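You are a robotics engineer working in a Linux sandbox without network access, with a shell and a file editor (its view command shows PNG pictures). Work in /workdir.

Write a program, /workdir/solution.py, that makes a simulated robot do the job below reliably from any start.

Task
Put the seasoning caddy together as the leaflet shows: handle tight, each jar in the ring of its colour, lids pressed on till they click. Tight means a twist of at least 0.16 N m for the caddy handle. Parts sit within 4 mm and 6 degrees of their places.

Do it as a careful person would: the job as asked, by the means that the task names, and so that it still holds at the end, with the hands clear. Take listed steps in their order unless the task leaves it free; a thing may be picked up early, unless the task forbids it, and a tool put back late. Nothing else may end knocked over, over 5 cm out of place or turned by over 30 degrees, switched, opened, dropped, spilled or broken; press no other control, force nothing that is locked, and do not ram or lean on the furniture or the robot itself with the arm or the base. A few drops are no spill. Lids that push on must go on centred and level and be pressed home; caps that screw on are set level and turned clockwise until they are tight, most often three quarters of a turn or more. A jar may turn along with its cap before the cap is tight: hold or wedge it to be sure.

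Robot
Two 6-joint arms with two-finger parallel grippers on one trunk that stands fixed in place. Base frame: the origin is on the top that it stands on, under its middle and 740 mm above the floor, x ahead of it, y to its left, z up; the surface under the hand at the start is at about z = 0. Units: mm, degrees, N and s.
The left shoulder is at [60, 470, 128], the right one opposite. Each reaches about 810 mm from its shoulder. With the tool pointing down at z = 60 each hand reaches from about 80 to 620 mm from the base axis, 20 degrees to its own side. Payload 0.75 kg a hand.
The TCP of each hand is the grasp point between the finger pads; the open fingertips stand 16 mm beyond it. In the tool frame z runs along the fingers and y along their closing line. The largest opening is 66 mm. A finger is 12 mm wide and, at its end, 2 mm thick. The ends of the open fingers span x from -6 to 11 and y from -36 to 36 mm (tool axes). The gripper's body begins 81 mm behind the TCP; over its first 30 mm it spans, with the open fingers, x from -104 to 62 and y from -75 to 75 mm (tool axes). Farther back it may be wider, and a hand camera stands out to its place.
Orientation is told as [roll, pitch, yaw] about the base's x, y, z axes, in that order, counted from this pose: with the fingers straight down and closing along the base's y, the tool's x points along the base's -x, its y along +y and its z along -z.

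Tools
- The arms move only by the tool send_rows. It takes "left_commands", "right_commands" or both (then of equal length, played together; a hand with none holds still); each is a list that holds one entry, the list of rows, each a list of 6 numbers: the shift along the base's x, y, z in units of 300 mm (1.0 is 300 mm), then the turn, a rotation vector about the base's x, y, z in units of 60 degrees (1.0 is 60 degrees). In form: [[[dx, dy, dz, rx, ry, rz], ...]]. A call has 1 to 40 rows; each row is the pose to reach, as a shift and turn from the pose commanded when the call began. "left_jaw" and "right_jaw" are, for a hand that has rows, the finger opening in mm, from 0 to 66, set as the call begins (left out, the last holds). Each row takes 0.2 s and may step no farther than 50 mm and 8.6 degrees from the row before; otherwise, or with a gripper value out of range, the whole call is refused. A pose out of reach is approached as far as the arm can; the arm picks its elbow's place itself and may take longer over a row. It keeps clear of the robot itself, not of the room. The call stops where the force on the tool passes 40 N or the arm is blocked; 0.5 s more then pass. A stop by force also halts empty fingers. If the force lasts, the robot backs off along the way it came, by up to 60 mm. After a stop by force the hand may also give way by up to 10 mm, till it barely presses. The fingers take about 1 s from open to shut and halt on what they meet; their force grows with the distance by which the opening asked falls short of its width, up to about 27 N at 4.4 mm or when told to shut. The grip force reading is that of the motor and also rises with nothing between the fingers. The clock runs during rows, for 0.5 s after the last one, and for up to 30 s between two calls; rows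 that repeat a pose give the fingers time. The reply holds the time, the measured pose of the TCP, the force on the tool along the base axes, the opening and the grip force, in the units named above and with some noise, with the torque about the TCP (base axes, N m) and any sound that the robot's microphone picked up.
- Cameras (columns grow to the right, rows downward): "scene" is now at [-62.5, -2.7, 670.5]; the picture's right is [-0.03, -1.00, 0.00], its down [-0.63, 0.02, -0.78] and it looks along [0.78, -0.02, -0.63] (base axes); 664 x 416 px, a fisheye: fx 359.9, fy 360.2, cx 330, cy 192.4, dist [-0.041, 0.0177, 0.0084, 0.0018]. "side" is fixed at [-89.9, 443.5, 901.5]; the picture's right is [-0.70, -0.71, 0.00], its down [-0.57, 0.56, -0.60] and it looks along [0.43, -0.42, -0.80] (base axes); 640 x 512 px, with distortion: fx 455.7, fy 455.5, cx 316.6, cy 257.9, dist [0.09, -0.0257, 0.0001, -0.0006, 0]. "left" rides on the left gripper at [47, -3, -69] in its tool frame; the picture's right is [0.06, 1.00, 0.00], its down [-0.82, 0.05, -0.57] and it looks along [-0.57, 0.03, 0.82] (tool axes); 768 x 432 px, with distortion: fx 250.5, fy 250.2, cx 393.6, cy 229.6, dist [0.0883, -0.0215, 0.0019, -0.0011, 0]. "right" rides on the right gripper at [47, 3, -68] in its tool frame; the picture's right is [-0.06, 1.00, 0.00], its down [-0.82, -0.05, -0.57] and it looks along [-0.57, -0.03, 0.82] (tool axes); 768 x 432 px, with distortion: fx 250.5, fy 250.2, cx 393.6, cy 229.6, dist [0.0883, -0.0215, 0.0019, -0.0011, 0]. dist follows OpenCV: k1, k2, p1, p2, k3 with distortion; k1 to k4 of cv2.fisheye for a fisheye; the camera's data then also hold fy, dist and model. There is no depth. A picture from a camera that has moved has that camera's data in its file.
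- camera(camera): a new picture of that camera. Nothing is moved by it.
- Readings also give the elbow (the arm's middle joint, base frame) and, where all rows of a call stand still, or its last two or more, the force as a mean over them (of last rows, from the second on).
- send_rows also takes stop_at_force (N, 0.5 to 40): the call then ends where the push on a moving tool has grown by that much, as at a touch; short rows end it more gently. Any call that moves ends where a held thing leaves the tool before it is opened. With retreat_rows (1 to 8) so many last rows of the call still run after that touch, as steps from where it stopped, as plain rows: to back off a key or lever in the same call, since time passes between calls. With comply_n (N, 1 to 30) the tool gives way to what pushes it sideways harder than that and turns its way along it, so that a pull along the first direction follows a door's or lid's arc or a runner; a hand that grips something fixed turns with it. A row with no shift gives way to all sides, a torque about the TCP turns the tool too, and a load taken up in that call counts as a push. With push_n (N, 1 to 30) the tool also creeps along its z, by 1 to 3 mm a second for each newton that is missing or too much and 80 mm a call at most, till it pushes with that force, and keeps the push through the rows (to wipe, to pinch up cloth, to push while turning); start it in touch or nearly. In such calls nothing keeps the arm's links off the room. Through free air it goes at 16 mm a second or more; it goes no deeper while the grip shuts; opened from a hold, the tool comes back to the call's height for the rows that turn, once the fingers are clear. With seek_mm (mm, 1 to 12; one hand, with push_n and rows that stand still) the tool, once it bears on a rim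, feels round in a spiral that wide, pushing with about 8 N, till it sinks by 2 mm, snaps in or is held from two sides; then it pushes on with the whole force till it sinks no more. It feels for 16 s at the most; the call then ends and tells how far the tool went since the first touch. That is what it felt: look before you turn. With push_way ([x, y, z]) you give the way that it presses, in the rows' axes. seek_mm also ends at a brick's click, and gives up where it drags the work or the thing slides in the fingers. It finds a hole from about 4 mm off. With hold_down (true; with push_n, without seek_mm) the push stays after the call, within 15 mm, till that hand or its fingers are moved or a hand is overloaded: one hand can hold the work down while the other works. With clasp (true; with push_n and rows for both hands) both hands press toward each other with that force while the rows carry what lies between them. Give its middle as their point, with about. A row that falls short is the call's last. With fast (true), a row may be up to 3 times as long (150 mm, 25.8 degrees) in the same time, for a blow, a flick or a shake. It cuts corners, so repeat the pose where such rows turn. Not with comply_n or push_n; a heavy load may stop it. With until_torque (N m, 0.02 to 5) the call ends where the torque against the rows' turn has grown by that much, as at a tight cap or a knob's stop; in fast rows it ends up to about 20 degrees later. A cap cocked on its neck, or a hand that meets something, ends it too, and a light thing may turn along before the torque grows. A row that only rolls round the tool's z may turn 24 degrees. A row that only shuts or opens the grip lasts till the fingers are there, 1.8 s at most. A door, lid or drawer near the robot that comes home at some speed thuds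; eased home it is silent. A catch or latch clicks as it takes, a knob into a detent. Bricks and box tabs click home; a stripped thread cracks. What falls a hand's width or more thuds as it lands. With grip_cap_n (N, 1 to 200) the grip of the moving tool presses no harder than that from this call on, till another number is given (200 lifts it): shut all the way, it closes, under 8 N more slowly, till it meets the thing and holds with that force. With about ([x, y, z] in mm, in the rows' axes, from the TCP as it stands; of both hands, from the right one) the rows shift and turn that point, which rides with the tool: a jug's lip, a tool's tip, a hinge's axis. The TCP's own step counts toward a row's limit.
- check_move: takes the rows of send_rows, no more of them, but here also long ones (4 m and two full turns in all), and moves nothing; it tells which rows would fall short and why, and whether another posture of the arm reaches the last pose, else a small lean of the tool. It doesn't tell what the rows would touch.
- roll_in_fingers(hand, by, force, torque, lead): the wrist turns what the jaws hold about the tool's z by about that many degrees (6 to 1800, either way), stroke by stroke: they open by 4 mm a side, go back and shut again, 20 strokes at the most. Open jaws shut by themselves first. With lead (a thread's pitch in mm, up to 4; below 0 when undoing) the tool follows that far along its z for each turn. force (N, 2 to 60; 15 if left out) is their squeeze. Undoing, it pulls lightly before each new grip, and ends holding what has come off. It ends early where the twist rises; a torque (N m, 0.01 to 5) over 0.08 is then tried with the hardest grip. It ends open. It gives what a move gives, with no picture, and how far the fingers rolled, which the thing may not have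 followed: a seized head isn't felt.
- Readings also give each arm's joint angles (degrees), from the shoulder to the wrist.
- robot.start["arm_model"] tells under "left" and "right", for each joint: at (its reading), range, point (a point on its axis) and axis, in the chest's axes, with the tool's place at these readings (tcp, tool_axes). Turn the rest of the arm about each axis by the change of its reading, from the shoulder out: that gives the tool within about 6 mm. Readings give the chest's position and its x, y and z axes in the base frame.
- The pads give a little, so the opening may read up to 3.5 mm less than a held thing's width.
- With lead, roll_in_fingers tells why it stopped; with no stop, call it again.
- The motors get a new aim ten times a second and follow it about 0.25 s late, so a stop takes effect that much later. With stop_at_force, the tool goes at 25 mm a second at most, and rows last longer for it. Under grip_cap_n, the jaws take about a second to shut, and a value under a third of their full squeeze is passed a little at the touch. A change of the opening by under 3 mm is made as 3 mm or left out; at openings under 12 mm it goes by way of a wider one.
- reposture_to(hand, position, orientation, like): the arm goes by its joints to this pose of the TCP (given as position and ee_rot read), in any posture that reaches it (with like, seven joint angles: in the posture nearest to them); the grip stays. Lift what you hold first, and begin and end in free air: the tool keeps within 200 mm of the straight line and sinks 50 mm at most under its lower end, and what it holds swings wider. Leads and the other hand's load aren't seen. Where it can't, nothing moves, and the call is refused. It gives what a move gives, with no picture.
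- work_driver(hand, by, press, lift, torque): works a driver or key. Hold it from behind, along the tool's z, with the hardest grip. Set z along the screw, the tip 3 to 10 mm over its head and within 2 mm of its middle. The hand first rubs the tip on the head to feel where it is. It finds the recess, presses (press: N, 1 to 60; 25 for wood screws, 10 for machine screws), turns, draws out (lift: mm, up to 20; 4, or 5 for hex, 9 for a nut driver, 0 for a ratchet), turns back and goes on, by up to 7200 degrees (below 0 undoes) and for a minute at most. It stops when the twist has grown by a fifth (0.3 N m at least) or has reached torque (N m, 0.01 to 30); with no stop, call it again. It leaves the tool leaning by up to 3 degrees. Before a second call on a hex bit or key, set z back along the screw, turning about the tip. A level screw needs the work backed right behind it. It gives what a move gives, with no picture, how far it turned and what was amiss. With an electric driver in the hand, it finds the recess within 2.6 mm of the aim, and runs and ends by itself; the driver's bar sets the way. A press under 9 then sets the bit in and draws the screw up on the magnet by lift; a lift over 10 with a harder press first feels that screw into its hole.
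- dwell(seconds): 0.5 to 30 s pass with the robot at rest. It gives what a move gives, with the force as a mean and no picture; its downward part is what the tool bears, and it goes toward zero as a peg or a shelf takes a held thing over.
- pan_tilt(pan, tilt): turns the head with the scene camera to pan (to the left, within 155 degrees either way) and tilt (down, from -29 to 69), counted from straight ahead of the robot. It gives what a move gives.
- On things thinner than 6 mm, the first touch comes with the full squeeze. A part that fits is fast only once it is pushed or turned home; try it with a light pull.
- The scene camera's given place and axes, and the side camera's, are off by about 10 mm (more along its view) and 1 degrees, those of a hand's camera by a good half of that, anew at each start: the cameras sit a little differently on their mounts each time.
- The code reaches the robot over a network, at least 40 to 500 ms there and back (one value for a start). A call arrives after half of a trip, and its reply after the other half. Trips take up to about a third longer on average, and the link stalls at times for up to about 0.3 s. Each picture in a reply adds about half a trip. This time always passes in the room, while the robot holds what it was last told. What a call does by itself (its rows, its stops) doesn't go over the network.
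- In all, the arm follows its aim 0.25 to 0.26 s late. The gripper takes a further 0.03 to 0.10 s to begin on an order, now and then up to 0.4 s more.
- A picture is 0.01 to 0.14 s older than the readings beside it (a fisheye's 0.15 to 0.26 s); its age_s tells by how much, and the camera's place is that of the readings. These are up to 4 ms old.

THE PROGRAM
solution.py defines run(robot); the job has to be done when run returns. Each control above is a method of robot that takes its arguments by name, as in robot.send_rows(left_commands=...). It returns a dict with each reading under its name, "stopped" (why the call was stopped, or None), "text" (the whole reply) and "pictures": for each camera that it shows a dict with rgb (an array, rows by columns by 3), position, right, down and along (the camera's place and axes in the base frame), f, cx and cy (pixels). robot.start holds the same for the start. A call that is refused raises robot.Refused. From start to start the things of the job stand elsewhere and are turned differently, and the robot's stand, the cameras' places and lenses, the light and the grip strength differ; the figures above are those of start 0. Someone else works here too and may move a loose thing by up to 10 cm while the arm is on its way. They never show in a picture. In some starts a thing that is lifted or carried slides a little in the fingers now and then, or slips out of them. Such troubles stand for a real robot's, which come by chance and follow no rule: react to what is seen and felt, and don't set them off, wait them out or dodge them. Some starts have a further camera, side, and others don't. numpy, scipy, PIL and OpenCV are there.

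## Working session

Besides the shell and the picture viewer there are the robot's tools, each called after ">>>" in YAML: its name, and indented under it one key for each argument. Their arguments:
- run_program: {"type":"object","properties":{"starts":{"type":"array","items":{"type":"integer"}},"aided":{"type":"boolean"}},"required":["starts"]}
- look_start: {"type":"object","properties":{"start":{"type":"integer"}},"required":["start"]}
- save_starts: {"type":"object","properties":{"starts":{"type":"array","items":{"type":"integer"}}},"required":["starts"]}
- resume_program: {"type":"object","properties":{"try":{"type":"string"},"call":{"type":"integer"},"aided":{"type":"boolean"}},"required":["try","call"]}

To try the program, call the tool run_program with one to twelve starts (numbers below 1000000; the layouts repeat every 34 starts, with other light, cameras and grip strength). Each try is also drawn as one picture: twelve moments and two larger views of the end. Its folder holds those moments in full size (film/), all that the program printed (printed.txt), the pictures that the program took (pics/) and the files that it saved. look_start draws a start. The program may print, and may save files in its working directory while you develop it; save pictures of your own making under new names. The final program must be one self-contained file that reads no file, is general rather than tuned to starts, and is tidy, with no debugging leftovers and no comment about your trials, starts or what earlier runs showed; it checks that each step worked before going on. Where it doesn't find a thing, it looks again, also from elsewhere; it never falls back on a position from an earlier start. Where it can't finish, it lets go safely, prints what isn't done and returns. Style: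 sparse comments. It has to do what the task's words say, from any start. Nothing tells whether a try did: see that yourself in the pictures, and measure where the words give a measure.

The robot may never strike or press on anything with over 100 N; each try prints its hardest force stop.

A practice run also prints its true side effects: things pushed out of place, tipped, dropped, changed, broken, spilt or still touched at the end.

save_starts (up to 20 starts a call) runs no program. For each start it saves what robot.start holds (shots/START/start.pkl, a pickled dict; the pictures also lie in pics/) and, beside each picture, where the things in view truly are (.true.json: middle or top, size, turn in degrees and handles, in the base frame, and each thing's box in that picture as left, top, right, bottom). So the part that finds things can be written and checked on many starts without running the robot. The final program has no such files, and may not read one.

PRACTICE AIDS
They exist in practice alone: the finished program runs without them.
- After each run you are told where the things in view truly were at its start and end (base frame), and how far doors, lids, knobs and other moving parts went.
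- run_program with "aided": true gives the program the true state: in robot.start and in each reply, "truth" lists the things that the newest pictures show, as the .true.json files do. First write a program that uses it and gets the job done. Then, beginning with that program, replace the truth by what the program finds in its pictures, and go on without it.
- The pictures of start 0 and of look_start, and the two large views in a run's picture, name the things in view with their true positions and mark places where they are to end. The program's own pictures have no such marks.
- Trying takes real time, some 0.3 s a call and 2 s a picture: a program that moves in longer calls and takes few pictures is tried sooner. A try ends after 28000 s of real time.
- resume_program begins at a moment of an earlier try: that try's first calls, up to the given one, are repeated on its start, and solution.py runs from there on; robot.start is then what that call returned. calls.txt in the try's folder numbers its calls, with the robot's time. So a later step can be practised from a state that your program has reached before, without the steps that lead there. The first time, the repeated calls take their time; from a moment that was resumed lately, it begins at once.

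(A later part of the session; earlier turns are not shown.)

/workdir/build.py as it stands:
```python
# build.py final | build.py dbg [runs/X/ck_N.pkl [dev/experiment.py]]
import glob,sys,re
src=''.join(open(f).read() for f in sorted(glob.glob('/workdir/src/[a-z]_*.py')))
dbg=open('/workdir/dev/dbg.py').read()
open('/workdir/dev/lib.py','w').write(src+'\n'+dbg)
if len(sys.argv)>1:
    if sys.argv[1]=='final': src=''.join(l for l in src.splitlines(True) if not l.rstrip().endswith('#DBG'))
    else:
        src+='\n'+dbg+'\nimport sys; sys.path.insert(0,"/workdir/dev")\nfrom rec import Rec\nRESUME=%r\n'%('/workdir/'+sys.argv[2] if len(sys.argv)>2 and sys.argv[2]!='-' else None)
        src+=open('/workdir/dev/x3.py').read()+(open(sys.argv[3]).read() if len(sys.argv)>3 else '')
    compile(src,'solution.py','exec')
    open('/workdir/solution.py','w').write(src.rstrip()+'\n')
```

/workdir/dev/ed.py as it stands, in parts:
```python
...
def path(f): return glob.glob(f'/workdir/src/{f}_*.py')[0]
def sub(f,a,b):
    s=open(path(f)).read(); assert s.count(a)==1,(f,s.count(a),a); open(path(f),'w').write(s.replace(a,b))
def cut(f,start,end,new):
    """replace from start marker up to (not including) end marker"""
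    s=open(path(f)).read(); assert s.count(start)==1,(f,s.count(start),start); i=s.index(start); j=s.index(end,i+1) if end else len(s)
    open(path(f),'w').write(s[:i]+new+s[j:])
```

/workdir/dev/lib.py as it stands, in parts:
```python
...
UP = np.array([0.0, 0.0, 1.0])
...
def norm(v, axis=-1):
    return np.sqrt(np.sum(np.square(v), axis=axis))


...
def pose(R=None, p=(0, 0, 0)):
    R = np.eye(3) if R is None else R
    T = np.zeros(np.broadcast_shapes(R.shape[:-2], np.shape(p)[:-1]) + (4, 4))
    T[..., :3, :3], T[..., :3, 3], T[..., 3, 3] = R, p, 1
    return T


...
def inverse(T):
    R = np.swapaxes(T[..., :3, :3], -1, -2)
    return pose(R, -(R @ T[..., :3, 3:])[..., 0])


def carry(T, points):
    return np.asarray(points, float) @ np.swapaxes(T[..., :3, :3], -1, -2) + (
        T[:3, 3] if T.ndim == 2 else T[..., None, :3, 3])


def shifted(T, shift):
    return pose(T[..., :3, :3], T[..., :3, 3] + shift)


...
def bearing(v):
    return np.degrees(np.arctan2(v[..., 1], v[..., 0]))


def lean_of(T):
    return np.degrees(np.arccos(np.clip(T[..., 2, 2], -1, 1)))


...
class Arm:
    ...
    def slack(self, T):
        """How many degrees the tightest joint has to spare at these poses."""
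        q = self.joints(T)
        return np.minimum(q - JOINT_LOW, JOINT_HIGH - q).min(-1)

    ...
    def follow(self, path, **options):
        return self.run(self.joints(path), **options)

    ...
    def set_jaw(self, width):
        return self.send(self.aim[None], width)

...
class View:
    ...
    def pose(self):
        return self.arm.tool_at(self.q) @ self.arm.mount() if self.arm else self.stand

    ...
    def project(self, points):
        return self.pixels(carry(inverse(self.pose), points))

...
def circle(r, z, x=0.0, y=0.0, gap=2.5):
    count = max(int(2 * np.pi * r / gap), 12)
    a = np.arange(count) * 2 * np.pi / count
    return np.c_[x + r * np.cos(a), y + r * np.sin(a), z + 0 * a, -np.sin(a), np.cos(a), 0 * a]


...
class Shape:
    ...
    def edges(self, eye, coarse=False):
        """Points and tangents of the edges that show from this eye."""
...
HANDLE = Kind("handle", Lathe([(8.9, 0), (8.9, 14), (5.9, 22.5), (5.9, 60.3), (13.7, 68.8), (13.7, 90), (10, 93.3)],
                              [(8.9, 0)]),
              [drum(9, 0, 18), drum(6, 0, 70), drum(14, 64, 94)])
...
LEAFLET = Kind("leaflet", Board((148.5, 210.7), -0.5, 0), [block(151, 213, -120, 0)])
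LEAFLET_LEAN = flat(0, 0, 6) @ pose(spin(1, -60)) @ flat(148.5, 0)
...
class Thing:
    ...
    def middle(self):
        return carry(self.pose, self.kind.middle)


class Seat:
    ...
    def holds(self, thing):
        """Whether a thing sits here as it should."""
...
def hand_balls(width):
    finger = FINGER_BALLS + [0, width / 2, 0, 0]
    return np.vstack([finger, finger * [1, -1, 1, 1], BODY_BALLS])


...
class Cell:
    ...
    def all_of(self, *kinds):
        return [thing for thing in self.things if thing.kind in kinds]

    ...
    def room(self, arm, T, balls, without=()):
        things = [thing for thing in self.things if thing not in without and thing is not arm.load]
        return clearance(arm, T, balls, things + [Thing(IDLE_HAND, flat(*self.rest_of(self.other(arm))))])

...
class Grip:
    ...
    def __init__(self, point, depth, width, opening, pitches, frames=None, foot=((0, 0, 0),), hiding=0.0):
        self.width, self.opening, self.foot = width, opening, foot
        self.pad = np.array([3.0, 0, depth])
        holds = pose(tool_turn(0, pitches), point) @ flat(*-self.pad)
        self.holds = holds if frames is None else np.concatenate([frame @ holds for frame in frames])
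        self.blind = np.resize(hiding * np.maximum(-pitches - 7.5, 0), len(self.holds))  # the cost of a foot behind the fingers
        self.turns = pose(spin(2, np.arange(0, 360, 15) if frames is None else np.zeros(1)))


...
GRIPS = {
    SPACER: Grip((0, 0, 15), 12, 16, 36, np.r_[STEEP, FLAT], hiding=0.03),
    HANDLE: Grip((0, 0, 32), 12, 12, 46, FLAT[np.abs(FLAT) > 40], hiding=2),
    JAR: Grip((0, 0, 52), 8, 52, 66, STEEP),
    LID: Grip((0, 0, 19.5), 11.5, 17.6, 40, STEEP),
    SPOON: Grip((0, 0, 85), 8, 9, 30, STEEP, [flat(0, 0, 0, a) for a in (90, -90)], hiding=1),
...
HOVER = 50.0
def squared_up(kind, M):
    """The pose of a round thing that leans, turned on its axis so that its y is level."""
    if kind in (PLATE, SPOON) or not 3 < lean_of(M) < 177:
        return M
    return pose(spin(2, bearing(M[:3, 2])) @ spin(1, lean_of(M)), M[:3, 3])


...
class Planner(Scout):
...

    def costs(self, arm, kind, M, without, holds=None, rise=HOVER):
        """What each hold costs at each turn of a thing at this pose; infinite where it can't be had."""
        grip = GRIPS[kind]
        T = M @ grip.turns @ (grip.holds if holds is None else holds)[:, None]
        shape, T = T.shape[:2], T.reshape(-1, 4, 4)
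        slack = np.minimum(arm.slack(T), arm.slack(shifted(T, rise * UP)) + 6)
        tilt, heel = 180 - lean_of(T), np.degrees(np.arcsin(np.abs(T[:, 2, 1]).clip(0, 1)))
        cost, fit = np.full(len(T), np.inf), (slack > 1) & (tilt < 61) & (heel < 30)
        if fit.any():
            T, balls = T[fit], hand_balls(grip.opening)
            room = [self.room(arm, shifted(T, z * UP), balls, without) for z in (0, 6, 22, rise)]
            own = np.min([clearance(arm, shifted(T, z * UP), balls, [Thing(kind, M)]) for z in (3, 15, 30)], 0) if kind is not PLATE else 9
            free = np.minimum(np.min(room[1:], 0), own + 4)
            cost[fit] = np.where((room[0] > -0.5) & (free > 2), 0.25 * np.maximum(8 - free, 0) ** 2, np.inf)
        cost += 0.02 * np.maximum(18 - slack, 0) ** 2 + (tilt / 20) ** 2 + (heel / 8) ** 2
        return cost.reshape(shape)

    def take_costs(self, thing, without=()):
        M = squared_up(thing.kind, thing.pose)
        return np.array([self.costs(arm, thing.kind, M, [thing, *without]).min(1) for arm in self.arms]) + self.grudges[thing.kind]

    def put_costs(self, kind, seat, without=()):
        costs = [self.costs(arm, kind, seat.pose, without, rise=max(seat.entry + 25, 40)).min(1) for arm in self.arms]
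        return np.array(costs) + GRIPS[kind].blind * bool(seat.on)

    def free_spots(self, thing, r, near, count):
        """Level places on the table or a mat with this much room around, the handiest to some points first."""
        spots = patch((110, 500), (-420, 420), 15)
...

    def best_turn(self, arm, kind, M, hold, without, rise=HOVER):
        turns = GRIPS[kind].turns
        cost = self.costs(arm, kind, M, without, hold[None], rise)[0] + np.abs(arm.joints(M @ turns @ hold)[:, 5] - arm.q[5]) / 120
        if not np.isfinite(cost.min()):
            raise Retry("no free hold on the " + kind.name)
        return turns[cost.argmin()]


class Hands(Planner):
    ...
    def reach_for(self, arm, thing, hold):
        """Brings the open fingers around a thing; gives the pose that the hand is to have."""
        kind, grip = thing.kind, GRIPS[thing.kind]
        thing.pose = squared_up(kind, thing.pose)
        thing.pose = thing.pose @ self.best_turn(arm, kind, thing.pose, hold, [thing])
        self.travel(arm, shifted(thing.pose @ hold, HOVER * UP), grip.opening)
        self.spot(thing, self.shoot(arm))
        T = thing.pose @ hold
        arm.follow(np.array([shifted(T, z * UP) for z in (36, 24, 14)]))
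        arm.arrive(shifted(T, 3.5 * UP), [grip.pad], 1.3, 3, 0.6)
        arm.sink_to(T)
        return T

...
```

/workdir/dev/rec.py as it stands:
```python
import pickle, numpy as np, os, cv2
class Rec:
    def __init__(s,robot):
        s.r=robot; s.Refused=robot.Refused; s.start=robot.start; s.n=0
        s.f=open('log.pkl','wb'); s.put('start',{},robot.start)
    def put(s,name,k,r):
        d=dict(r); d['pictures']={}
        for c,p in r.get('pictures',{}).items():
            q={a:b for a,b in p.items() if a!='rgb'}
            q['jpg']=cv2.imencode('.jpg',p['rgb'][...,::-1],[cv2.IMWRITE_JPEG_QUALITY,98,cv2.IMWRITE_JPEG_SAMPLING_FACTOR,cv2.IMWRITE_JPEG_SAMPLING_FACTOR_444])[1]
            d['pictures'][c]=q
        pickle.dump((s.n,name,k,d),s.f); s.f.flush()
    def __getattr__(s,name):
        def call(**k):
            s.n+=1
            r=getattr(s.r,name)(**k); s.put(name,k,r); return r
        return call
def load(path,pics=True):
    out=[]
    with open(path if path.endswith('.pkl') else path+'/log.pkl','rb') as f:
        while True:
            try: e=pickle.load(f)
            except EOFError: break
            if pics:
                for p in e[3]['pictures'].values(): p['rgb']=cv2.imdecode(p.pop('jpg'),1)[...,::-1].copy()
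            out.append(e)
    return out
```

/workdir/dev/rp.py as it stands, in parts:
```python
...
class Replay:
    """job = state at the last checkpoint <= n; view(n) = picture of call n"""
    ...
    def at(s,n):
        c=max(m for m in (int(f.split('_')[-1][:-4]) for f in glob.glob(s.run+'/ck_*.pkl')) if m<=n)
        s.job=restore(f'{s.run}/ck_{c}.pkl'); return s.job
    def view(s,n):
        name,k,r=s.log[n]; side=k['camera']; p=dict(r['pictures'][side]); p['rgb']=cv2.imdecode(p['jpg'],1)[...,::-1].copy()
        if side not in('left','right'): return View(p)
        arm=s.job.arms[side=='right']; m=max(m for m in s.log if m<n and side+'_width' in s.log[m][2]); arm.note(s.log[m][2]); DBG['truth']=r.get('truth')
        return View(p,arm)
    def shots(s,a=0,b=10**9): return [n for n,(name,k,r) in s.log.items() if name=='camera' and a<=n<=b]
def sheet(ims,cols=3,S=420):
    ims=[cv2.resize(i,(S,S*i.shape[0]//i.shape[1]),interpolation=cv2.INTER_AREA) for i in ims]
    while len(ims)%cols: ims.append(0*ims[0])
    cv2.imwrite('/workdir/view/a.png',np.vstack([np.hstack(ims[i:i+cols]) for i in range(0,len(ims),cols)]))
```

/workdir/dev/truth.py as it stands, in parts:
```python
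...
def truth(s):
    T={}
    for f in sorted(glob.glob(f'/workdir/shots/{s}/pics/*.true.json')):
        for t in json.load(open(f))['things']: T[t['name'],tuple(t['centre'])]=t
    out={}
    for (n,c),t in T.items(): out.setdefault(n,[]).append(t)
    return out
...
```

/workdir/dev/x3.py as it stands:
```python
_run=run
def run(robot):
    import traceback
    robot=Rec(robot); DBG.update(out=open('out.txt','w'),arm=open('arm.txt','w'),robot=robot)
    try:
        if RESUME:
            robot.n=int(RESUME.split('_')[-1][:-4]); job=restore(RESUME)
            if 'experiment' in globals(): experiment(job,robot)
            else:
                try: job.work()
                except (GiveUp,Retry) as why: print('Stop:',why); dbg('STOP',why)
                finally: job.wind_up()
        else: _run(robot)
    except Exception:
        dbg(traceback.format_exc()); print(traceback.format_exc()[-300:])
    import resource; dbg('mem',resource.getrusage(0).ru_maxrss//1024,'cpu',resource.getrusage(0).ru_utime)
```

```bash
cd /workdir && cat src/i_scout.py; ls runs/029_start10 | head -30; cat dev/truth.py | head -30
```

```text
class Scout(Cell):
    """Calibrates the arms, finds the things and keeps track of them."""

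    LOOSE = [JAR] * 4 + [LID] * 4 + [SPACER] * 4 + [HANDLE] + [SPOON] * 4

    def glance(self, pan, tilt):
        """Rough places of the plate, the base and the leaflet, from the head."""
        self.robot.pan_tilt(pan=pan, tilt=tilt)
        self.robot.dwell(seconds=0.5)
        head = View(self.robot.camera(camera="scene")["pictures"]["scene"])
        yaws = range(-45, 45, 6)
        score, plate = find_board(PLATE, [flat(0, 0, z, a) for a in yaws for z in (26, 46)], [head], patch((160, 480), (-480, 480), 80))
        spots = patch((160, 480), (-480, 480), 10)
        spots = spots[norm(spots[:, :2] - plate[:2, 3]) > 170]
        red = np.nan_to_num(head.tint(spots[:, None] + grid(80, 20) + BOARD_TOP * UP)[..., 0])
        spot = spots[np.minimum(red, np.percentile(red, 95)).mean(1).argmax()]
        base = find_board(BASE, [flat(0, 0, plate[2, 3] - 36, a) for a in yaws], [head], [spot])[1]
        leaflet = find_board(LEAFLET, [flat(0, 0, 0, a) @ LEAFLET_LEAN for a in (-4, 0, 4)], [head], patch((460, 540), (-320, 320), 80))[1]
        dbg('glance', score, plate[:3, 3], base[:3, 3], (leaflet @ inverse(LEAFLET_LEAN))[:3, 3])  #DBG
        if score < 0.35:
            raise Retry("the plate is not to be seen")
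        self.plate = Thing(PLATE, flat(*plate[:2, 3], MAT_TOP + 26, yaw_of(plate)))
        self.base = Thing(BASE, flat(*base[:2, 3], 0, yaw_of(base)))
        self.things = self.all_of(TRUNK, ARM_FOOT) + [self.plate, self.base]
        self.set_room(shifted(leaflet, [-20, 0, 0]), base[1, 3] + 25)

    def set_room(self, leaflet, middle):
        """Places the leaflet, and the walls about the table's middle."""
        self.things = [thing for thing in self.things if thing.kind not in (LEAFLET, WALLS)]
        self.things += [Thing(LEAFLET, leaflet), Thing(WALLS, flat((leaflet @ inverse(LEAFLET_LEAN))[0, 3], middle))]
        self.table = (80, 620), (middle - 620, middle + 600)

    def sight(self, view, thing, wide=False):
        """Enters a view of the plate or the base into the calibration."""
        M = self.rig.place_of(thing.mark)
        points = carry(M, 80 * np.c_[np.r_[CORNERS, SIDES], np.zeros(8)])
        view.unmask()
        self.rig.forget(view, thing.mark)
        local = carry(inverse(view.pose), points)
        if view.sees(view.pixels(local)).sum() < 3 or local[:, 2].min() < 50 or norm(local).mean() > 420:
            return False
        if wide:
            turns = [M @ flat(0, 0, z, a) for a in range(-12, 13, 4) for z in (-12, 0, 12)]
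            M = search(thing.kind.shape, turns, [view], grid(66, 3), 2.5)[1]
        fit = Fit(thing.kind.shape, M, [view], [20, 20, 20, 5, 5, 5], (9, 7, 5, 3, 2, 1.5) if wide else (4, 3, 2, 1.5))
        if wide: dbg('sight', view.arm.side, thing.name, fit.share, fit.count)  #DBG
        if fit.share > (0.65 if thing is self.plate else 0.5):
            self.rig.add(view, thing.mark, fit)
            return True
        return False

    def refit(self, views):
        for _ in range(2):
            for view, thing in itertools.product(views, (self.plate, self.base)):
                self.sight(view, thing)
            self.rig.solve()
        for thing in (self.plate, self.base):
            thing.pose = self.rig.place_of(thing.mark)
        dbg('refit', np.sort(self.rig.strain)[::-1].round(), self.arms[0].errors, self.arms[1].errors)  #DBG

    def calibrate(self):
        """Each hand looks at the plate and at the base with its wrist turned in many ways."""
        self.rig, views = Rig(self.arms), []
        for thing in (self.plate, self.base):
            thing.mark = self.rig.mark(thing.pose)
        for arm in sorted(self.arms, key=lambda arm: norm(arm.shoulder - self.plate.pose[:3, 3])):
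            good = 0
            for thing, count in zip(sorted((self.plate, self.base), key=lambda thing: norm(arm.shoulder - thing.pose[:3, 3])), (5, 2)):
                middle = self.rig.place_of(thing.mark)[:3, 3]
                T = np.concatenate([self.vantages(arm, middle, distance, (-30, -10, 10, 28)) for distance in (250, 300)])
                for goal in spread_out(arm, T, count):
                    self.travel(arm, goal, 66)
                    views.append(self.shoot(arm))
                    if self.sight(views[-1], thing, wide=True):
                        self.rig.solve()
                        good += 1
            if good < 3:
                raise Retry("too few good views to calibrate the " + arm.side + " hand")
        self.refit(views)
        if np.median(self.rig.strain) > 30:
            raise Retry("the views of the plate and the base don't agree")
        return views

    def survey(self, nudge=0.0):
        """Pictures of the whole table."""
        views = []
        for arm in sorted(self.arms, key=lambda arm: arm.parked):
            for row, out in enumerate((40, 250, 460)):
                for x in (170, 330, 490)[::(-1) ** row]:
                    target = np.array([x, self.base.pose[1, 3] + np.sign(arm.shoulder[1]) * (out + nudge), 0])
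                    views += self.look(target, 270, (nudge, nudge), [arm])
        return views

    def fill_in(self, views):
        """Adds views of the places that fewer than two of these show."""
        spots, views = patch(*self.table, 30) + 30 * UP, list(views)
        spots = spots[(gaps(self.all_of(WALLS, LEAFLET, ARM_FOOT, TRUNK), spots) > 15) & (tops(self.things, spots) <= MAT_TOP) & (spots[:, 0] < 570)]
        for _ in range(8):
            spots = spots[np.sum([shows(view, spots) for view in views], 0) < 2]
            crowd = norm(spots[:, None] - spots) < 90
            if not len(spots) or crowd.sum(1).max() < 3:
                break
            crowd = crowd[crowd.sum(1).argmax()]
            new = self.look(spots[crowd].mean(0) * [1, 1, 0], 290, 60 * SIDES[len(views) % 4])
            dbg('fill in', len(spots), spots[crowd].mean(0), len(new))  #DBG
            views, spots = views + new, spots if new and shows(new[0], spots[crowd]).any() else spots[~crowd]
        return views

    def take_stock(self):
        """Finds everything that the job needs."""
        for arm in self.arms[::-1]:
            self.park(arm)
        for pan, tilt in ((0, 58), (12, 50), (-12, 50)):
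            try:
                self.glance(pan, tilt)
                views = self.calibrate()
                break
            except Retry as why:
                dbg('RETRY', why)  #DBG
                for arm in self.arms:
                    arm.errors = np.zeros(18)
                    self.park(arm)
        else:
            raise GiveUp("the plate and the base were not found")
        self.floor = 135.0
        views += self.survey()
        self.refit(views)
        self.find_fixtures(views)
        self.read_plate(views)
        self.find_missing(self.fill_in(views))
        self.find_all(*self.LOOSE)
        self.floor = 85.0

    def find_fixtures(self, views):
        turns = [flat(0, 0, 0, a) for a in range(-12, 13, 4)]
        mat = find_board(MAT, turns, views, grid(80, 80) + self.plate.pose[:3, 3] * [1, 1, 0])[1]
        spots = [spot for spot in patch((360, 520), (-560, 480), 80) if norm(spot - mat[:3, 3]) > 280]
        score, rack = find_board(RACK, turns, views, spots)
        if score < 0.3:
            raise GiveUp("the spoons' rack was not found")
        leaflet = find_board(LEAFLET, [self.all_of(LEAFLET)[0].pose], views, [np.array([20, 0, 0])])[1]
        self.set_room(leaflet, rack[1, 3] + 285)
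        self.rack = Thing(RACK, rack)
        self.things += [Thing(MAT, mat), self.rack]

    def read_plate(self, views):
        """Turns the plate's frame so that the orange ring has its place in the leaflet, and notes the rings' colours."""
        best = watchers(views, self.plate.pose[:3, 3], [], 6)
        tints = [mean_tint(best, carry(self.plate.pose, circle(30.5, 0, *ring)[:, :3])) for ring in RINGS]
        colours = [COLOURS[i] for i in match_colours(np.array(tints), RING_TINTS)]
        quarters = colours.index("orange") - 1
        self.plate.pose = self.plate.pose @ flat(0, 0, 0, 90 * quarters)
        self.rings = dict(zip(np.roll(colours, -quarters), RINGS))
        self.base.pose = self.base.pose @ flat(0, 0, 0, -90 * round((yaw_of(self.base.pose) + 90) / 90))
        dbg('plate', yaw_of(self.plate.pose), 'base', yaw_of(self.base.pose), list(map(str, self.rings)))  #DBG

    def missing(self):
        kinds = list(self.LOOSE)
        for thing in self.all_of(*kinds):
            kinds.remove(thing.kind)
        return kinds

    def occupant(self, kind, seat):
        """The thing of this kind that stands on a seat, well or badly."""
        return next((thing for thing in self.all_of(kind) if norm(thing.middle - carry(seat.pose, kind.middle)) < 20), None)

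    def look_on(self, seat, kind, views):
        """The thing of this kind that these views show on a seat, if any."""
        best = watchers(views, carry(seat.pose, (kind.high[2] - 2) * UP), self.things, 5)
        if best:
            score, M = examine(kind, [seat.pose], best, 4)
            if kind is SPOON:
                turned = examine(kind, seat.pose @ pose(spin(2, np.arange(15, 360, 15))), best, 4, guesses=3)
                score, M = turned if turned[0] > score + 0.06 else (score, M)
            dbg('seated', kind.name, score, apart(M, seat.pose), versus(kind, M))  #DBG
            if score > (0.24 if kind is SPOON else 0.4):
                return M

    def find_missing(self, views, bounds=None):
        """Enters the loose things that these views show and that aren't known yet."""
        for seat in [Seat(self.rack, flat(*hole, MAT_TOP, 180)) for hole in RACK_HOLES]:
            M = self.look_on(seat, SPOON, views) if SPOON in self.missing() and not self.occupant(SPOON, seat) else None
            if M is not None:
                self.things.append(Thing(SPOON, M))
                self.things[-1].seat = seat
        found = hunt([kind for kind in self.missing() if kind is not SPOON], views, *(bounds or self.table), self.things)
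        jars = [thing for thing in found if thing.kind is JAR]
        free = [i for i, colour in enumerate(COLOURS) if colour not in [jar.colour for jar in self.all_of(JAR)]]
        for jar, i in zip(jars, match_colours(np.array([jar.tint for jar in jars]).reshape(-1, 2), FILL_TINTS[free])):
            jar.colour = COLOURS[free[i]]
        for thing in found: dbg('found', thing.name, getattr(thing, 'colour', ''), thing.score, thing.middle, lean_of(thing.pose))  #DBG
        self.things += found

    def look_about(self, middle):
        return [view for aside in ((-90, 0), (50, 90), (50, -90)) for view in self.look(middle * [1, 1, 0], 280, aside)]

    def find_near(self, middle, views):
        self.find_missing(views, [np.clip([at - 150, at + 150], *ends) for at, ends in zip(middle, self.table)])

    def find_again(self, thing):
        """Looks for a thing that isn't where it was thought to be: on its seat, then near that place."""
        views = self.look_about(thing.middle)
        self.things.remove(thing)
        M = self.look_on(thing.seat, thing.kind, views) if thing.seat and thing.seat.on else None
        if M is None:
            return self.find_near(thing.middle, views)
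        thing.pose = M
        self.things.append(thing)

    def find_all(self, *kinds):
        if SPOON in kinds and SPOON in self.missing():
            self.find_near(self.rack.pose[:3, 3], self.look_about(self.rack.pose[:3, 3]))
        for nudge in (50, -50):
            if set(kinds) & set(self.missing()):
                self.find_missing(self.fill_in(self.survey(nudge)))

    def move_caddy(self, M):
        """Notes a new pose of the base; what is built on it goes along."""
        change = levelled(M @ inverse(self.base.pose))
        for thing in self.things:
            if thing.done or thing is self.base:
                thing.pose = change @ thing.pose

    def caddy(self):
        """The board that shows best where the caddy is, and its look."""
        shown, loads = self.plate if self.plate.done else self.base, [arm.load for arm in self.arms]
        things = [thing for thing in self.all_of(*self.LOOSE) if thing not in loads and norm(thing.middle - shown.pose[:3, 3]) < 200]
        return shown, Pile(shown, LABELS * self.plate.done, things)

    def find_large(self, thing):
        """Looks anew for the loose plate or for the caddy."""
        loose = thing is self.plate and not thing.done
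        shown, shape = (thing, PLATE.shape) if loose else self.caddy()
        views = self.look_about(shown.pose[:3, 3])
        turns = [shown.pose @ flat(0, 0, 0, a) for a in range(-42, 45, 6)]
        score, M = find_board(Kind(shown.name, shape, shown.kind.solids), turns, views, grid(80, 80))
        dbg('find_large', shown.name, score, apart(M, shown.pose))  #DBG
        if score < 0.4:
            raise Retry("the " + shown.name + " is not to be seen", thing)
        if loose:
            shown.pose = M
        else:
            self.move_caddy(M @ inverse(shown.pose) @ self.base.pose)


def spread_out(arm, T, count):
    """Some of these poses that differ most at the wrist, in the order of its roll."""
    if not len(T):
        return T
    q = arm.joints(T)[:, 3:] * [1, 1, 0.25]
    picks = [np.argmax(norm(q - q.mean(0)))]
    while len(picks) < min(count, len(T)):
        picks.append(np.argmax(norm(q[:, None] - q[picks]).min(1)))
    return T[sorted(picks, key=lambda i: -q[i, 2] * np.sign(arm.q[5]))]


arm.txt
calls.txt
ck_114.pkl
ck_129.pkl
ck_155.pkl
ck_181.pkl
ck_205.pkl
ck_231.pkl
ck_254.pkl
ck_264.pkl
ck_275.pkl
ck_286.pkl
ck_297.pkl
ck_308.pkl
ck_319.pkl
ck_330.pkl
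ck_96.pkl
film
film.png
log.pkl
out.txt
ov_0098_spot.jpg
ov_0107_load.jpg
ov_0114_spot.jpg
ov_0117_spot.jpg
ov_0131_spot.jpg
ov_0140_caddy.jpg
ov_0140_load.jpg
ov_0155_spot.jpg
ov_0158_spot.jpg
import json,glob,numpy as np
def truth(s):
    T={}
    for f in sorted(glob.glob(f'/workdir/shots/{s}/pics/*.true.json')):
        for t in json.load(open(f))['things']: T[t['name'],tuple(t['centre'])]=t
    out={}
    for (n,c),t in T.items(): out.setdefault(n,[]).append(t)
    return out
if __name__=='__main__':
  f=lambda t,y=False:'%d,%d'%tuple(t['centre'][:2])+('/%d'%t['yaw'] if y else '')+('t%d'%t['tilt'] if t['tilt'] else '')
  for s in range(34):
    T=truth(s); sp=T.get('seasoning spoon',[])
    print(s,'B',f(T['caddy base'][0],1),'P',f(T['jar holder plate'][0],1),'R',f(max(sp,key=lambda t:t['centre'][1]),1),'H',*[f(t) for t in T.get('caddy handle',[])],'S',*[f(t).replace('t90','L') for t in T['brass spacer']],'J',*[f(t) for n in T if n.endswith(' jar') for t in T[n]],'L',*[f(t) for t in T.get('jar lid',[])])
```

View /workdir/runs/029_start10/film.png

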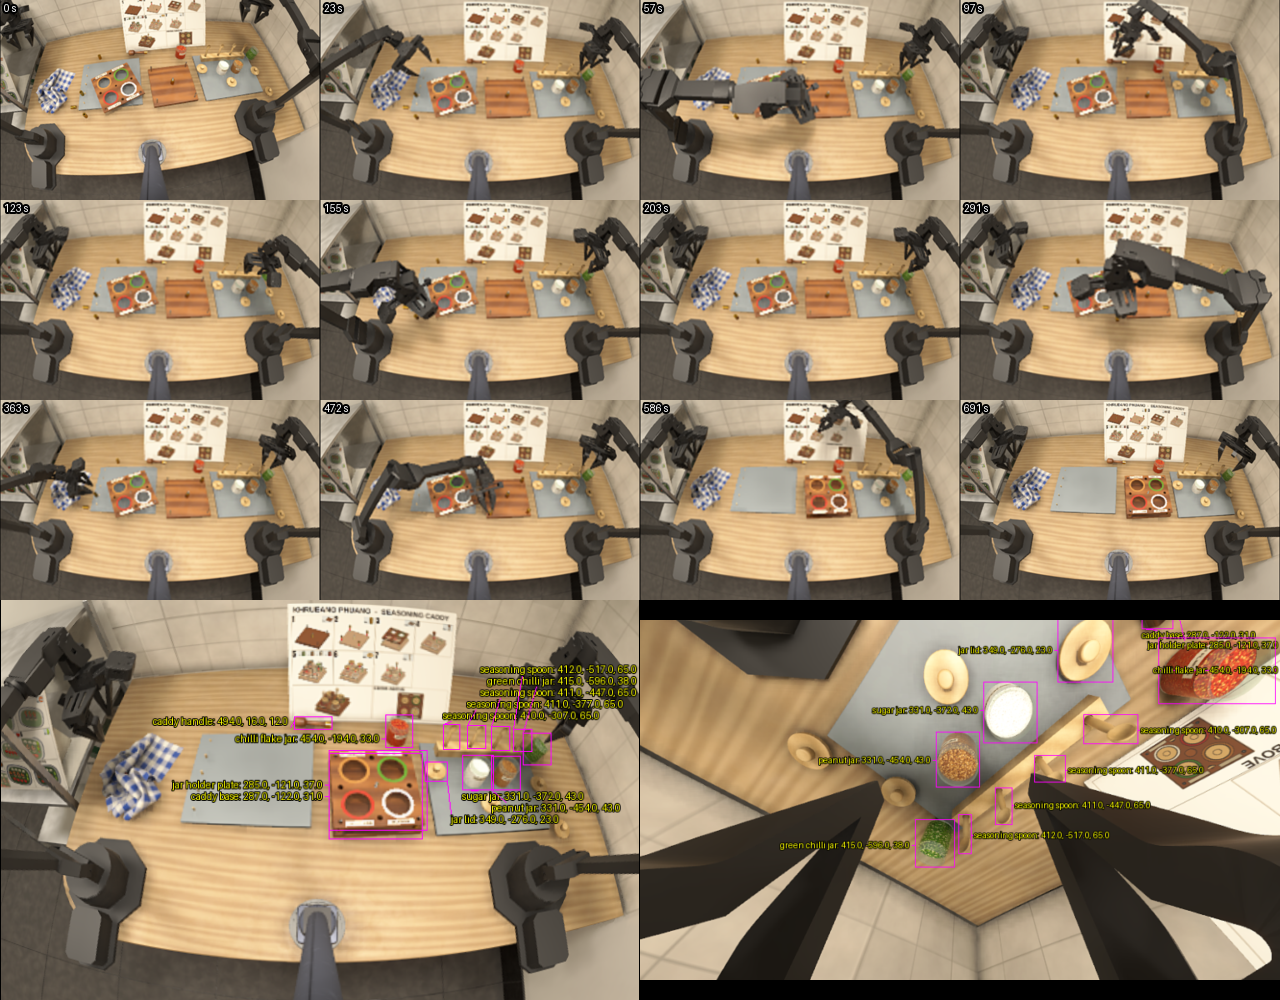

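```bash
cd /workdir && python3 build.py >/dev/null; python3 dev/truth.py | awk '{print $1,$2,$3,$4,$5,$6,$7,$8,$9}'; cat > dev/t91.py <<'E'
from rp import *
for run in ('029_start10','029_start15'):
    r=Replay(run); j=r.at(10**6)
    h=j.all_of(HANDLE)[0]
    print(run,h.middle.round(),lean_of(h.pose),bearing(h.pose[:3,2]), 'leaflet',(j.all_of(LEAFLET)[0].pose@inverse(LEAFLET_LEAN))[:3,3].round())
    for t in j.things:
        if norm(t.middle-h.middle)<220: print('  ',t.name,t.middle.round())
    print(j.take_costs(h).round(1))
    for t in j.things:
        if t is not h and np.isfinite(j.take_costs(h,[t]).min()): print('without',t.name,j.take_costs(h,[t]).round(1))
E
python3 dev/t91.py
```

```text
0 B 329,-18/-103 P 352,246/-93 R 420,-210/-90 H 554,398t85
1 B 313,-115/-94 P 367,122/14 R 420,-310/-90 H 149,317t85
2 B 259,-134/-92 P 325,110/-90 R 420,-310/-90 H 511,241t85
3 B 299,25/-85 P 279,268/110 R 420,-160/-90 H 459,322t78
4 B 293,32/-92 P 317,279/-93 R 423,-152/-82 H 462,491t85
5 B 300,-130/-90 P 325,110/-90 R 420,-310/-90 H 492,149t85
6 B 290,-122/-90 P 325,110/-90 R 420,-310/-90 H 517,316t85
7 B 301,22/-89 P 325,250/-90 R 433,-170/-90 H 475,119t86
8 B 287,76/-94 P 301,320/-94 R 420,-110/-90 H 378,501t78
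9 B 319,-35/-90 P 325,210/-90 R 437,-214/-87 H 118,188t85
10 B 287,-122/-88 P 298,121/-68 R 410,-307/-89 H 494,16t86
11 B 270,-37/-89 P 368,226/172 R 420,-210/-90 H 517,216t85
12 B 298,-43/-89 P 337,202/-89 R 420,-210/-90 H 499,390t85
13 B 324,-57/-96 P 299,195/-82 R 420,-260/-90 H 297,399t86
14 B 300,-30/-90 P 308,205/-95 R 420,-210/-90 H 332,435t85
15 B 293,-81/-92 P 325,160/-90 R 433,-269/-93 H 493,64t86
16 B 263,-126/-95 P 297,122/-80 R 420,-310/-90 H 533,150t85
17 B 293,-140/-90 P 315,114/-89 R 420,-310/-90 H 454,207t94
18 B 300,-30/-90 P 325,210/-90 R 420,-210/-90 H 219,418t78
19 B 285,-40/-91 P 325,210/-90 R 420,-210/-90 H 348,389t77
20 B 287,-27/-85 P 325,210/-90 R 408,-217/-90 H 95,211t85
21 B 316,-132/-91 P 295,114/-93 R 421,-317/-91 H 267,301t94
22 B 300,-80/-90 P 335,147/-87 R 420,-260/-90 H 493,248t86
23 B 263,-3/-87 P 322,231/-89 R 415,-209/-92 H 494,379t85
24 B 254,-116/-88 P 326,141/-94 R 433,-310/-90 H 401,266t86
25 B 278,-22/-89 P 321,203/-89 R 420,-210/-90 H 498,432t85
26 B 286,-126/-89 P 365,99/-93 R 408,-315/-91 H 373,360t86
27 B 304,-16/-81 P 300,250/7 R 420,-210/-90 H 454,347t78
28 B 261,14/-91 P 325,260/-90 R 420,-160/-90 H 297,415t86
29 B 311,-28/-88 P 325,210/-90 R 420,-210/-90 H 522,374t85
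30 B 285,-18/89 P 333,211/-90 R 411,-222/-90 H 463,258t94
31 B 310,-221/178 P 309,6/-91 R 420,-410/-90 H 447,140t94
32 B 290,-115/-90 P 284,121/161 R 420,-310/-90 H 301,302t94
33 B 264,-31/-94 P 313,221/-88 R 420,-210/-90 H 478,343t85
029_start10 [487.  20.  12.] 86.27189874812765 86.8634038318263 leaflet [ 503. -132.   -0.]
   mat [330. 161.  11.]
   spacer [357. -35.  31.]
   jar [ 449. -189.   33.]
   handle [487.  20.  12.]
[[inf inf inf inf inf inf inf inf inf inf inf inf inf inf]
 [inf inf inf inf inf inf inf inf inf inf inf inf inf inf]]
without leaflet [[inf 7.9 inf 5.1 2.1 2.9 4.4 4.4 2.9 2.  2.4 5.9 6.2 inf]
 [inf inf inf inf inf inf inf inf inf inf inf inf inf inf]]
029_start15 [497.  61.  13.] 84.29386482090482 92.1219381374722 leaflet [507. -89.   0.]
   mat [330. 194.  11.]
   spacer [378.  -4.  31.]
   handle [497.  61.  13.]
[[inf inf inf inf inf inf inf inf inf inf inf inf inf inf]
 [inf inf inf inf inf inf inf inf inf inf inf inf inf inf]]
without leaflet [[inf 4.9 5.2 0.9 1.5 2.5 3.9 3.9 2.5 1.5 0.8 2.7 4.7 9.4]
 [inf inf inf inf inf inf inf inf inf inf inf inf inf inf]]
```

```bash
cd /workdir && cat > dev/t92.py <<'E'
from rp import *
ims=[]
for run in ('029_start10','029_start15'):
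    r=Replay(run); j=r.at(10**6)
    h=j.all_of(HANDLE)[0]; L=j.all_of(LEAFLET)[0]
    ns=r.shots()[-3:]
    for n in ns:
        v=r.view(n)
        im=cv2.imdecode(r.log[n][2]['pictures'][r.log[n][1]['camera']]['jpg'],1)
        S=3
        c=v.project(h.middle[None])[0]
        big=cv2.resize(im,None,fx=S,fy=S,interpolation=cv2.INTER_CUBIC)
        for sh,M in ((HANDLE.shape,h.pose),(LEAFLET.shape,L.pose)):
            p,_=sh.edges(carry(inverse(M),v.pose[:3,3]))
            for u in v.project(carry(M,p)):
                if np.isfinite(u).all(): cv2.circle(big,(int(u[0]*S+1),int(u[1]*S+1)),1,(0,255,0),-1)
        big=cv2.copyMakeBorder(big,300,300,300,300,0)
        x,y=(c*S).astype(int)+300
        ims.append(big[y-250:y+250,x-250:x+250])
sheet(ims)
E
python3 dev/t92.py; python3 - <<'E'
import sys; sys.path.insert(0,'/workdir/dev')
from truth import *
for s in (10,15):
    T=truth(s)
    for n in T:
        if 'leaf' in n or 'handle' in n or 'instr' in n: print(T[n])
print(list(T))
E
```

```text
[{'name': 'caddy handle', 'centre': [494.0, 16.0, 12.0], 'size': [28.0, 28.0, 94.0], 'yaw': -4.0, 'tilt': 86, 'foot_top_z': [-7.0, 32.0], 'box': [187, 241, 225, 274]}]
[{'name': 'caddy handle', 'centre': [493.0, 64.0, 12.0], 'size': [28.0, 28.0, 94.0], 'yaw': 5.0, 'tilt': 86, 'foot_top_z': [-10.0, 34.0], 'box': [160, 223, 195, 254]}]
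['caddy base', 'brass spacer', 'jar holder plate', 'chilli flake jar', 'seasoning spoon', 'sugar jar', 'peanut jar', 'green chilli jar', 'caddy handle', 'jar lid']
```

View /workdir/view/a.png

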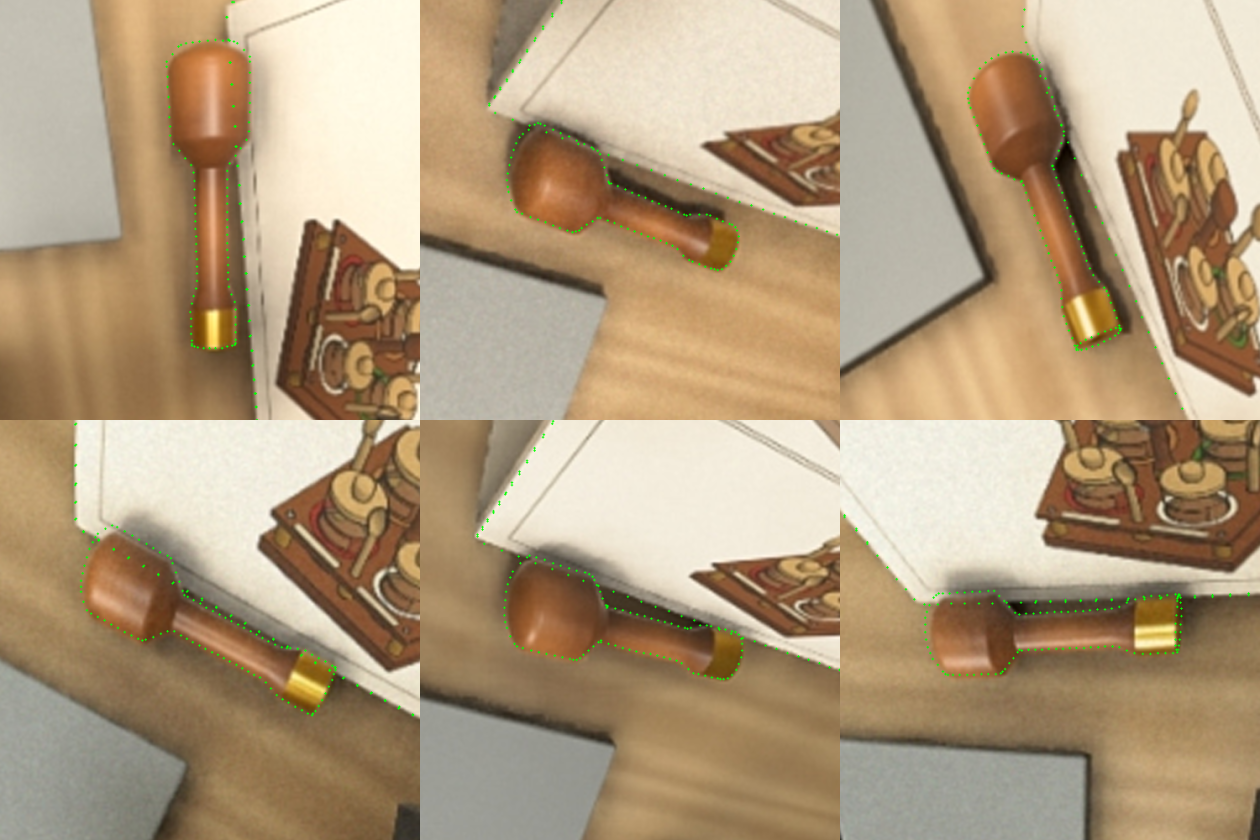

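```bash
cd /workdir && cp -r src src_bak_029 && cat dev/ed.py && cat > dev/e21.py <<'E'
from ed import *
sub('j',"self.width, self.opening, self.foot = width, opening, foot","self.width, self.opening, self.narrow, self.foot = width, opening, width + 8, foot")
sub('j',"def costs(self, arm, kind, M, without, holds=None, rise=HOVER):","def costs(self, arm, kind, M, without, holds=None, rise=HOVER, opening=None):")
sub('j',"T, balls = T[fit], hand_balls(grip.opening)","T, balls = T[fit], hand_balls(opening or grip.opening)")
cut('j',"    def take_costs(self","    def put_costs(self",'''    def take_costs(self, thing, without=()):
        """The costs of each arm's holds on a thing. Where it is hemmed in, the fingers open only a little."""
        M, grip = squared_up(thing.kind, thing.pose), GRIPS[thing.kind]
        for opening, extra in ((grip.opening, 0), (grip.narrow, 60)):
            costs = np.array([self.costs(arm, thing.kind, M, [thing, *without], opening=opening).min(1) for arm in self.arms])
            if np.isfinite(costs.min()):
                break
        return costs + extra + self.grudges[thing.kind]

''')
sub('j',"def best_turn(self, arm, kind, M, hold, without, rise=HOVER):","def best_turn(self, arm, kind, M, hold, without, rise=HOVER, opening=None):")
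sub('j',"cost = self.costs(arm, kind, M, without, hold[None], rise)[0] +","cost = self.costs(arm, kind, M, without, hold[None], rise, opening)[0] +")
sub('j','''        thing.pose = thing.pose @ self.best_turn(arm, kind, thing.pose, hold, [thing])
''','''        hemmed_in = np.isinf(self.costs(arm, kind, thing.pose, [thing], hold[None]).min())
        thing.pose = thing.pose @ self.best_turn(arm, kind, thing.pose, hold, [thing], opening=grip.narrow * hemmed_in)
''')
sub('j','''        T = thing.pose @ hold
        arm.follow(np.array''','''        if hemmed_in:
            arm.set_jaw(grip.narrow)
        T = thing.pose @ hold
        arm.follow(np.array''')
E
python3 dev/e21.py && python3 build.py && cat > dev/t91.py <<'E'
from rp import *
for run in ('029_start10','029_start15'):
    r=Replay(run); j=r.at(10**6)
    h=j.all_of(HANDLE)[0]; g=GRIPS[HANDLE]
    M=squared_up(HANDLE,h.pose)
    for op in (24,22,20,18,16):
        print(op,j.costs(j.arms[0],HANDLE,M,[h],opening=op).min(1).round(1))
    T=M@g.turns@g.holds[:,None]
    for k in (0,1,2,11,12,13):
      for i in range(24):
        t=T[k,i]; tilt=180-lean_of(t); heel=np.degrees(np.arcsin(abs(t[2,1])))
        if tilt<61 and heel<31 and j.arms[0].slack(t)>0:
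            print(k,i,round(tilt),round(heel),j.arms[0].slack(t).round(),[j.room(j.arms[0],shifted(t,z*UP)[None],hand_balls(20),[h])[0].round(1) for z in (0,6,22,50)], j.room(j.arms[0],t[None],hand_balls(20)[:-18],[h])[0].round(1))
E
python3 dev/t91.py
```

```text
import glob
def path(f): return glob.glob(f'/workdir/src/{f}_*.py')[0]
def sub(f,a,b):
    s=open(path(f)).read(); assert s.count(a)==1,(f,s.count(a),a); open(path(f),'w').write(s.replace(a,b))
def cut(f,start,end,new):
    """replace from start marker up to (not including) end marker"""
    s=open(path(f)).read(); assert s.count(start)==1,(f,s.count(start),start); i=s.index(start); j=s.index(end,i+1) if end else len(s)
    open(path(f),'w').write(s[:i]+new+s[j:])
24 [18.   8.9  7.1  8.   9.2 10.6 15.2  inf  9.8  8.6  7.5  6.7  7.1 17.8]
22 [17.5  8.   6.1  6.9  8.   9.4 15.2  inf  8.7  7.5  6.5  5.7  6.2 17.3]
20 [17.4  7.3  5.3  6.   7.1  8.4 15.2  inf  7.9  6.7  5.7  5.   5.6 17.1]
18 [18.4  7.6  5.3  5.7  6.5  7.6 15.2 26.2  7.6  6.5  5.7  5.2  5.9 18.1]
16 [19.9  8.7  6.4  6.8  7.7  8.7 15.2 27.5  8.7  7.6  6.8  6.3  7.1 19.6]
0 10 30 30 13.0 [np.float64(0.9), np.float64(6.9), np.float64(16.7), np.float64(25.0)] 0.9
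1 10 30 30 19.0 [np.float64(0.9), np.float64(6.9), np.float64(16.3), np.float64(25.0)] 0.9
1 11 15 15 9.0 [np.float64(3.2), np.float64(6.5), np.float64(14.5), np.float64(25.0)] 3.2
2 10 32 30 23.0 [np.float64(0.4), np.float64(6.4), np.float64(15.9), np.float64(25.0)] 0.4
2 11 19 15 16.0 [np.float64(2.7), np.float64(6.2), np.float64(14.2), np.float64(25.0)] 2.7
11 22 32 30 21.0 [np.float64(0.6), np.float64(6.6), np.float64(16.1), np.float64(25.0)] 0.6
11 23 19 15 17.0 [np.float64(2.9), np.float64(6.4), np.float64(14.4), np.float64(25.0)] 2.9
12 22 30 30 17.0 [np.float64(0.9), np.float64(6.9), np.float64(16.4), np.float64(25.0)] 0.9
12 23 15 15 11.0 [np.float64(3.3), np.float64(6.6), np.float64(14.6), np.float64(25.0)] 3.3
13 22 30 30 14.0 [np.float64(0.8), np.float64(6.8), np.float64(16.8), np.float64(25.0)] 0.8
24 [ inf 23.6  inf  inf  inf  inf  inf  inf  inf  inf  inf  inf 24.   inf]
22 [22.8 22.3 23.7  inf  inf  inf  inf  inf  inf  inf  inf 23.3 22.7 23.6]
20 [21.6 21.1 22.4 23.8  inf  inf  inf  inf  inf 26.  23.2 22.1 21.5 22.3]
18 [20.5 11.8 21.2 22.6 25.3 29.8  inf 29.8 28.9 24.7 22.  20.9 11.6 21.2]
16 [19.5 10.  10.9 21.4 24.1 28.5 30.  28.6 27.7 23.5 11.8 10.6  9.8 15. ]
0 10 30 30 16.0 [np.float64(0.4), np.float64(3.4), np.float64(11.4), np.float64(25.0)] 0.4
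0 11 16 15 5.0 [np.float64(-1.4), np.float64(1.6), np.float64(9.6), np.float64(23.6)] -1.4
1 10 30 30 21.0 [np.float64(0.5), np.float64(3.5), np.float64(11.5), np.float64(25.0)] 0.5
1 11 15 15 14.0 [np.float64(-1.2), np.float64(1.8), np.float64(9.8), np.float64(23.8)] -1.2
2 10 31 30 26.0 [np.float64(0.1), np.float64(3.1), np.float64(11.1), np.float64(25.0)] 0.1
2 11 17 15 20.0 [np.float64(-1.6), np.float64(1.4), np.float64(9.4), np.float64(23.4)] -1.6
2 12 9 0 7.0 [np.float64(-8.3), np.float64(-5.3), np.float64(2.7), np.float64(16.7)] -2.5
11 0 9 0 9.0 [np.float64(-8.6), np.float64(-5.6), np.float64(2.4), np.float64(16.4)] -2.4
11 22 31 30 17.0 [np.float64(0.2), np.float64(3.2), np.float64(11.2), np.float64(25.0)] 0.2
11 23 17 15 21.0 [np.float64(-1.5), np.float64(1.5), np.float64(9.5), np.float64(23.5)] -1.5
12 22 30 30 13.0 [np.float64(0.6), np.float64(3.6), np.float64(11.6), np.float64(25.0)] 0.6
12 23 15 15 16.0 [np.float64(-1.2), np.float64(1.8), np.float64(9.8), np.float64(23.8)] -1.2
13 22 30 30 12.0 [np.float64(0.3), np.float64(3.3), np.float64(11.3), np.float64(25.0)] 0.3
13 23 16 15 8.0 [np.float64(-1.5), np.float64(1.5), np.float64(9.5), np.float64(23.5)] -1.5
```

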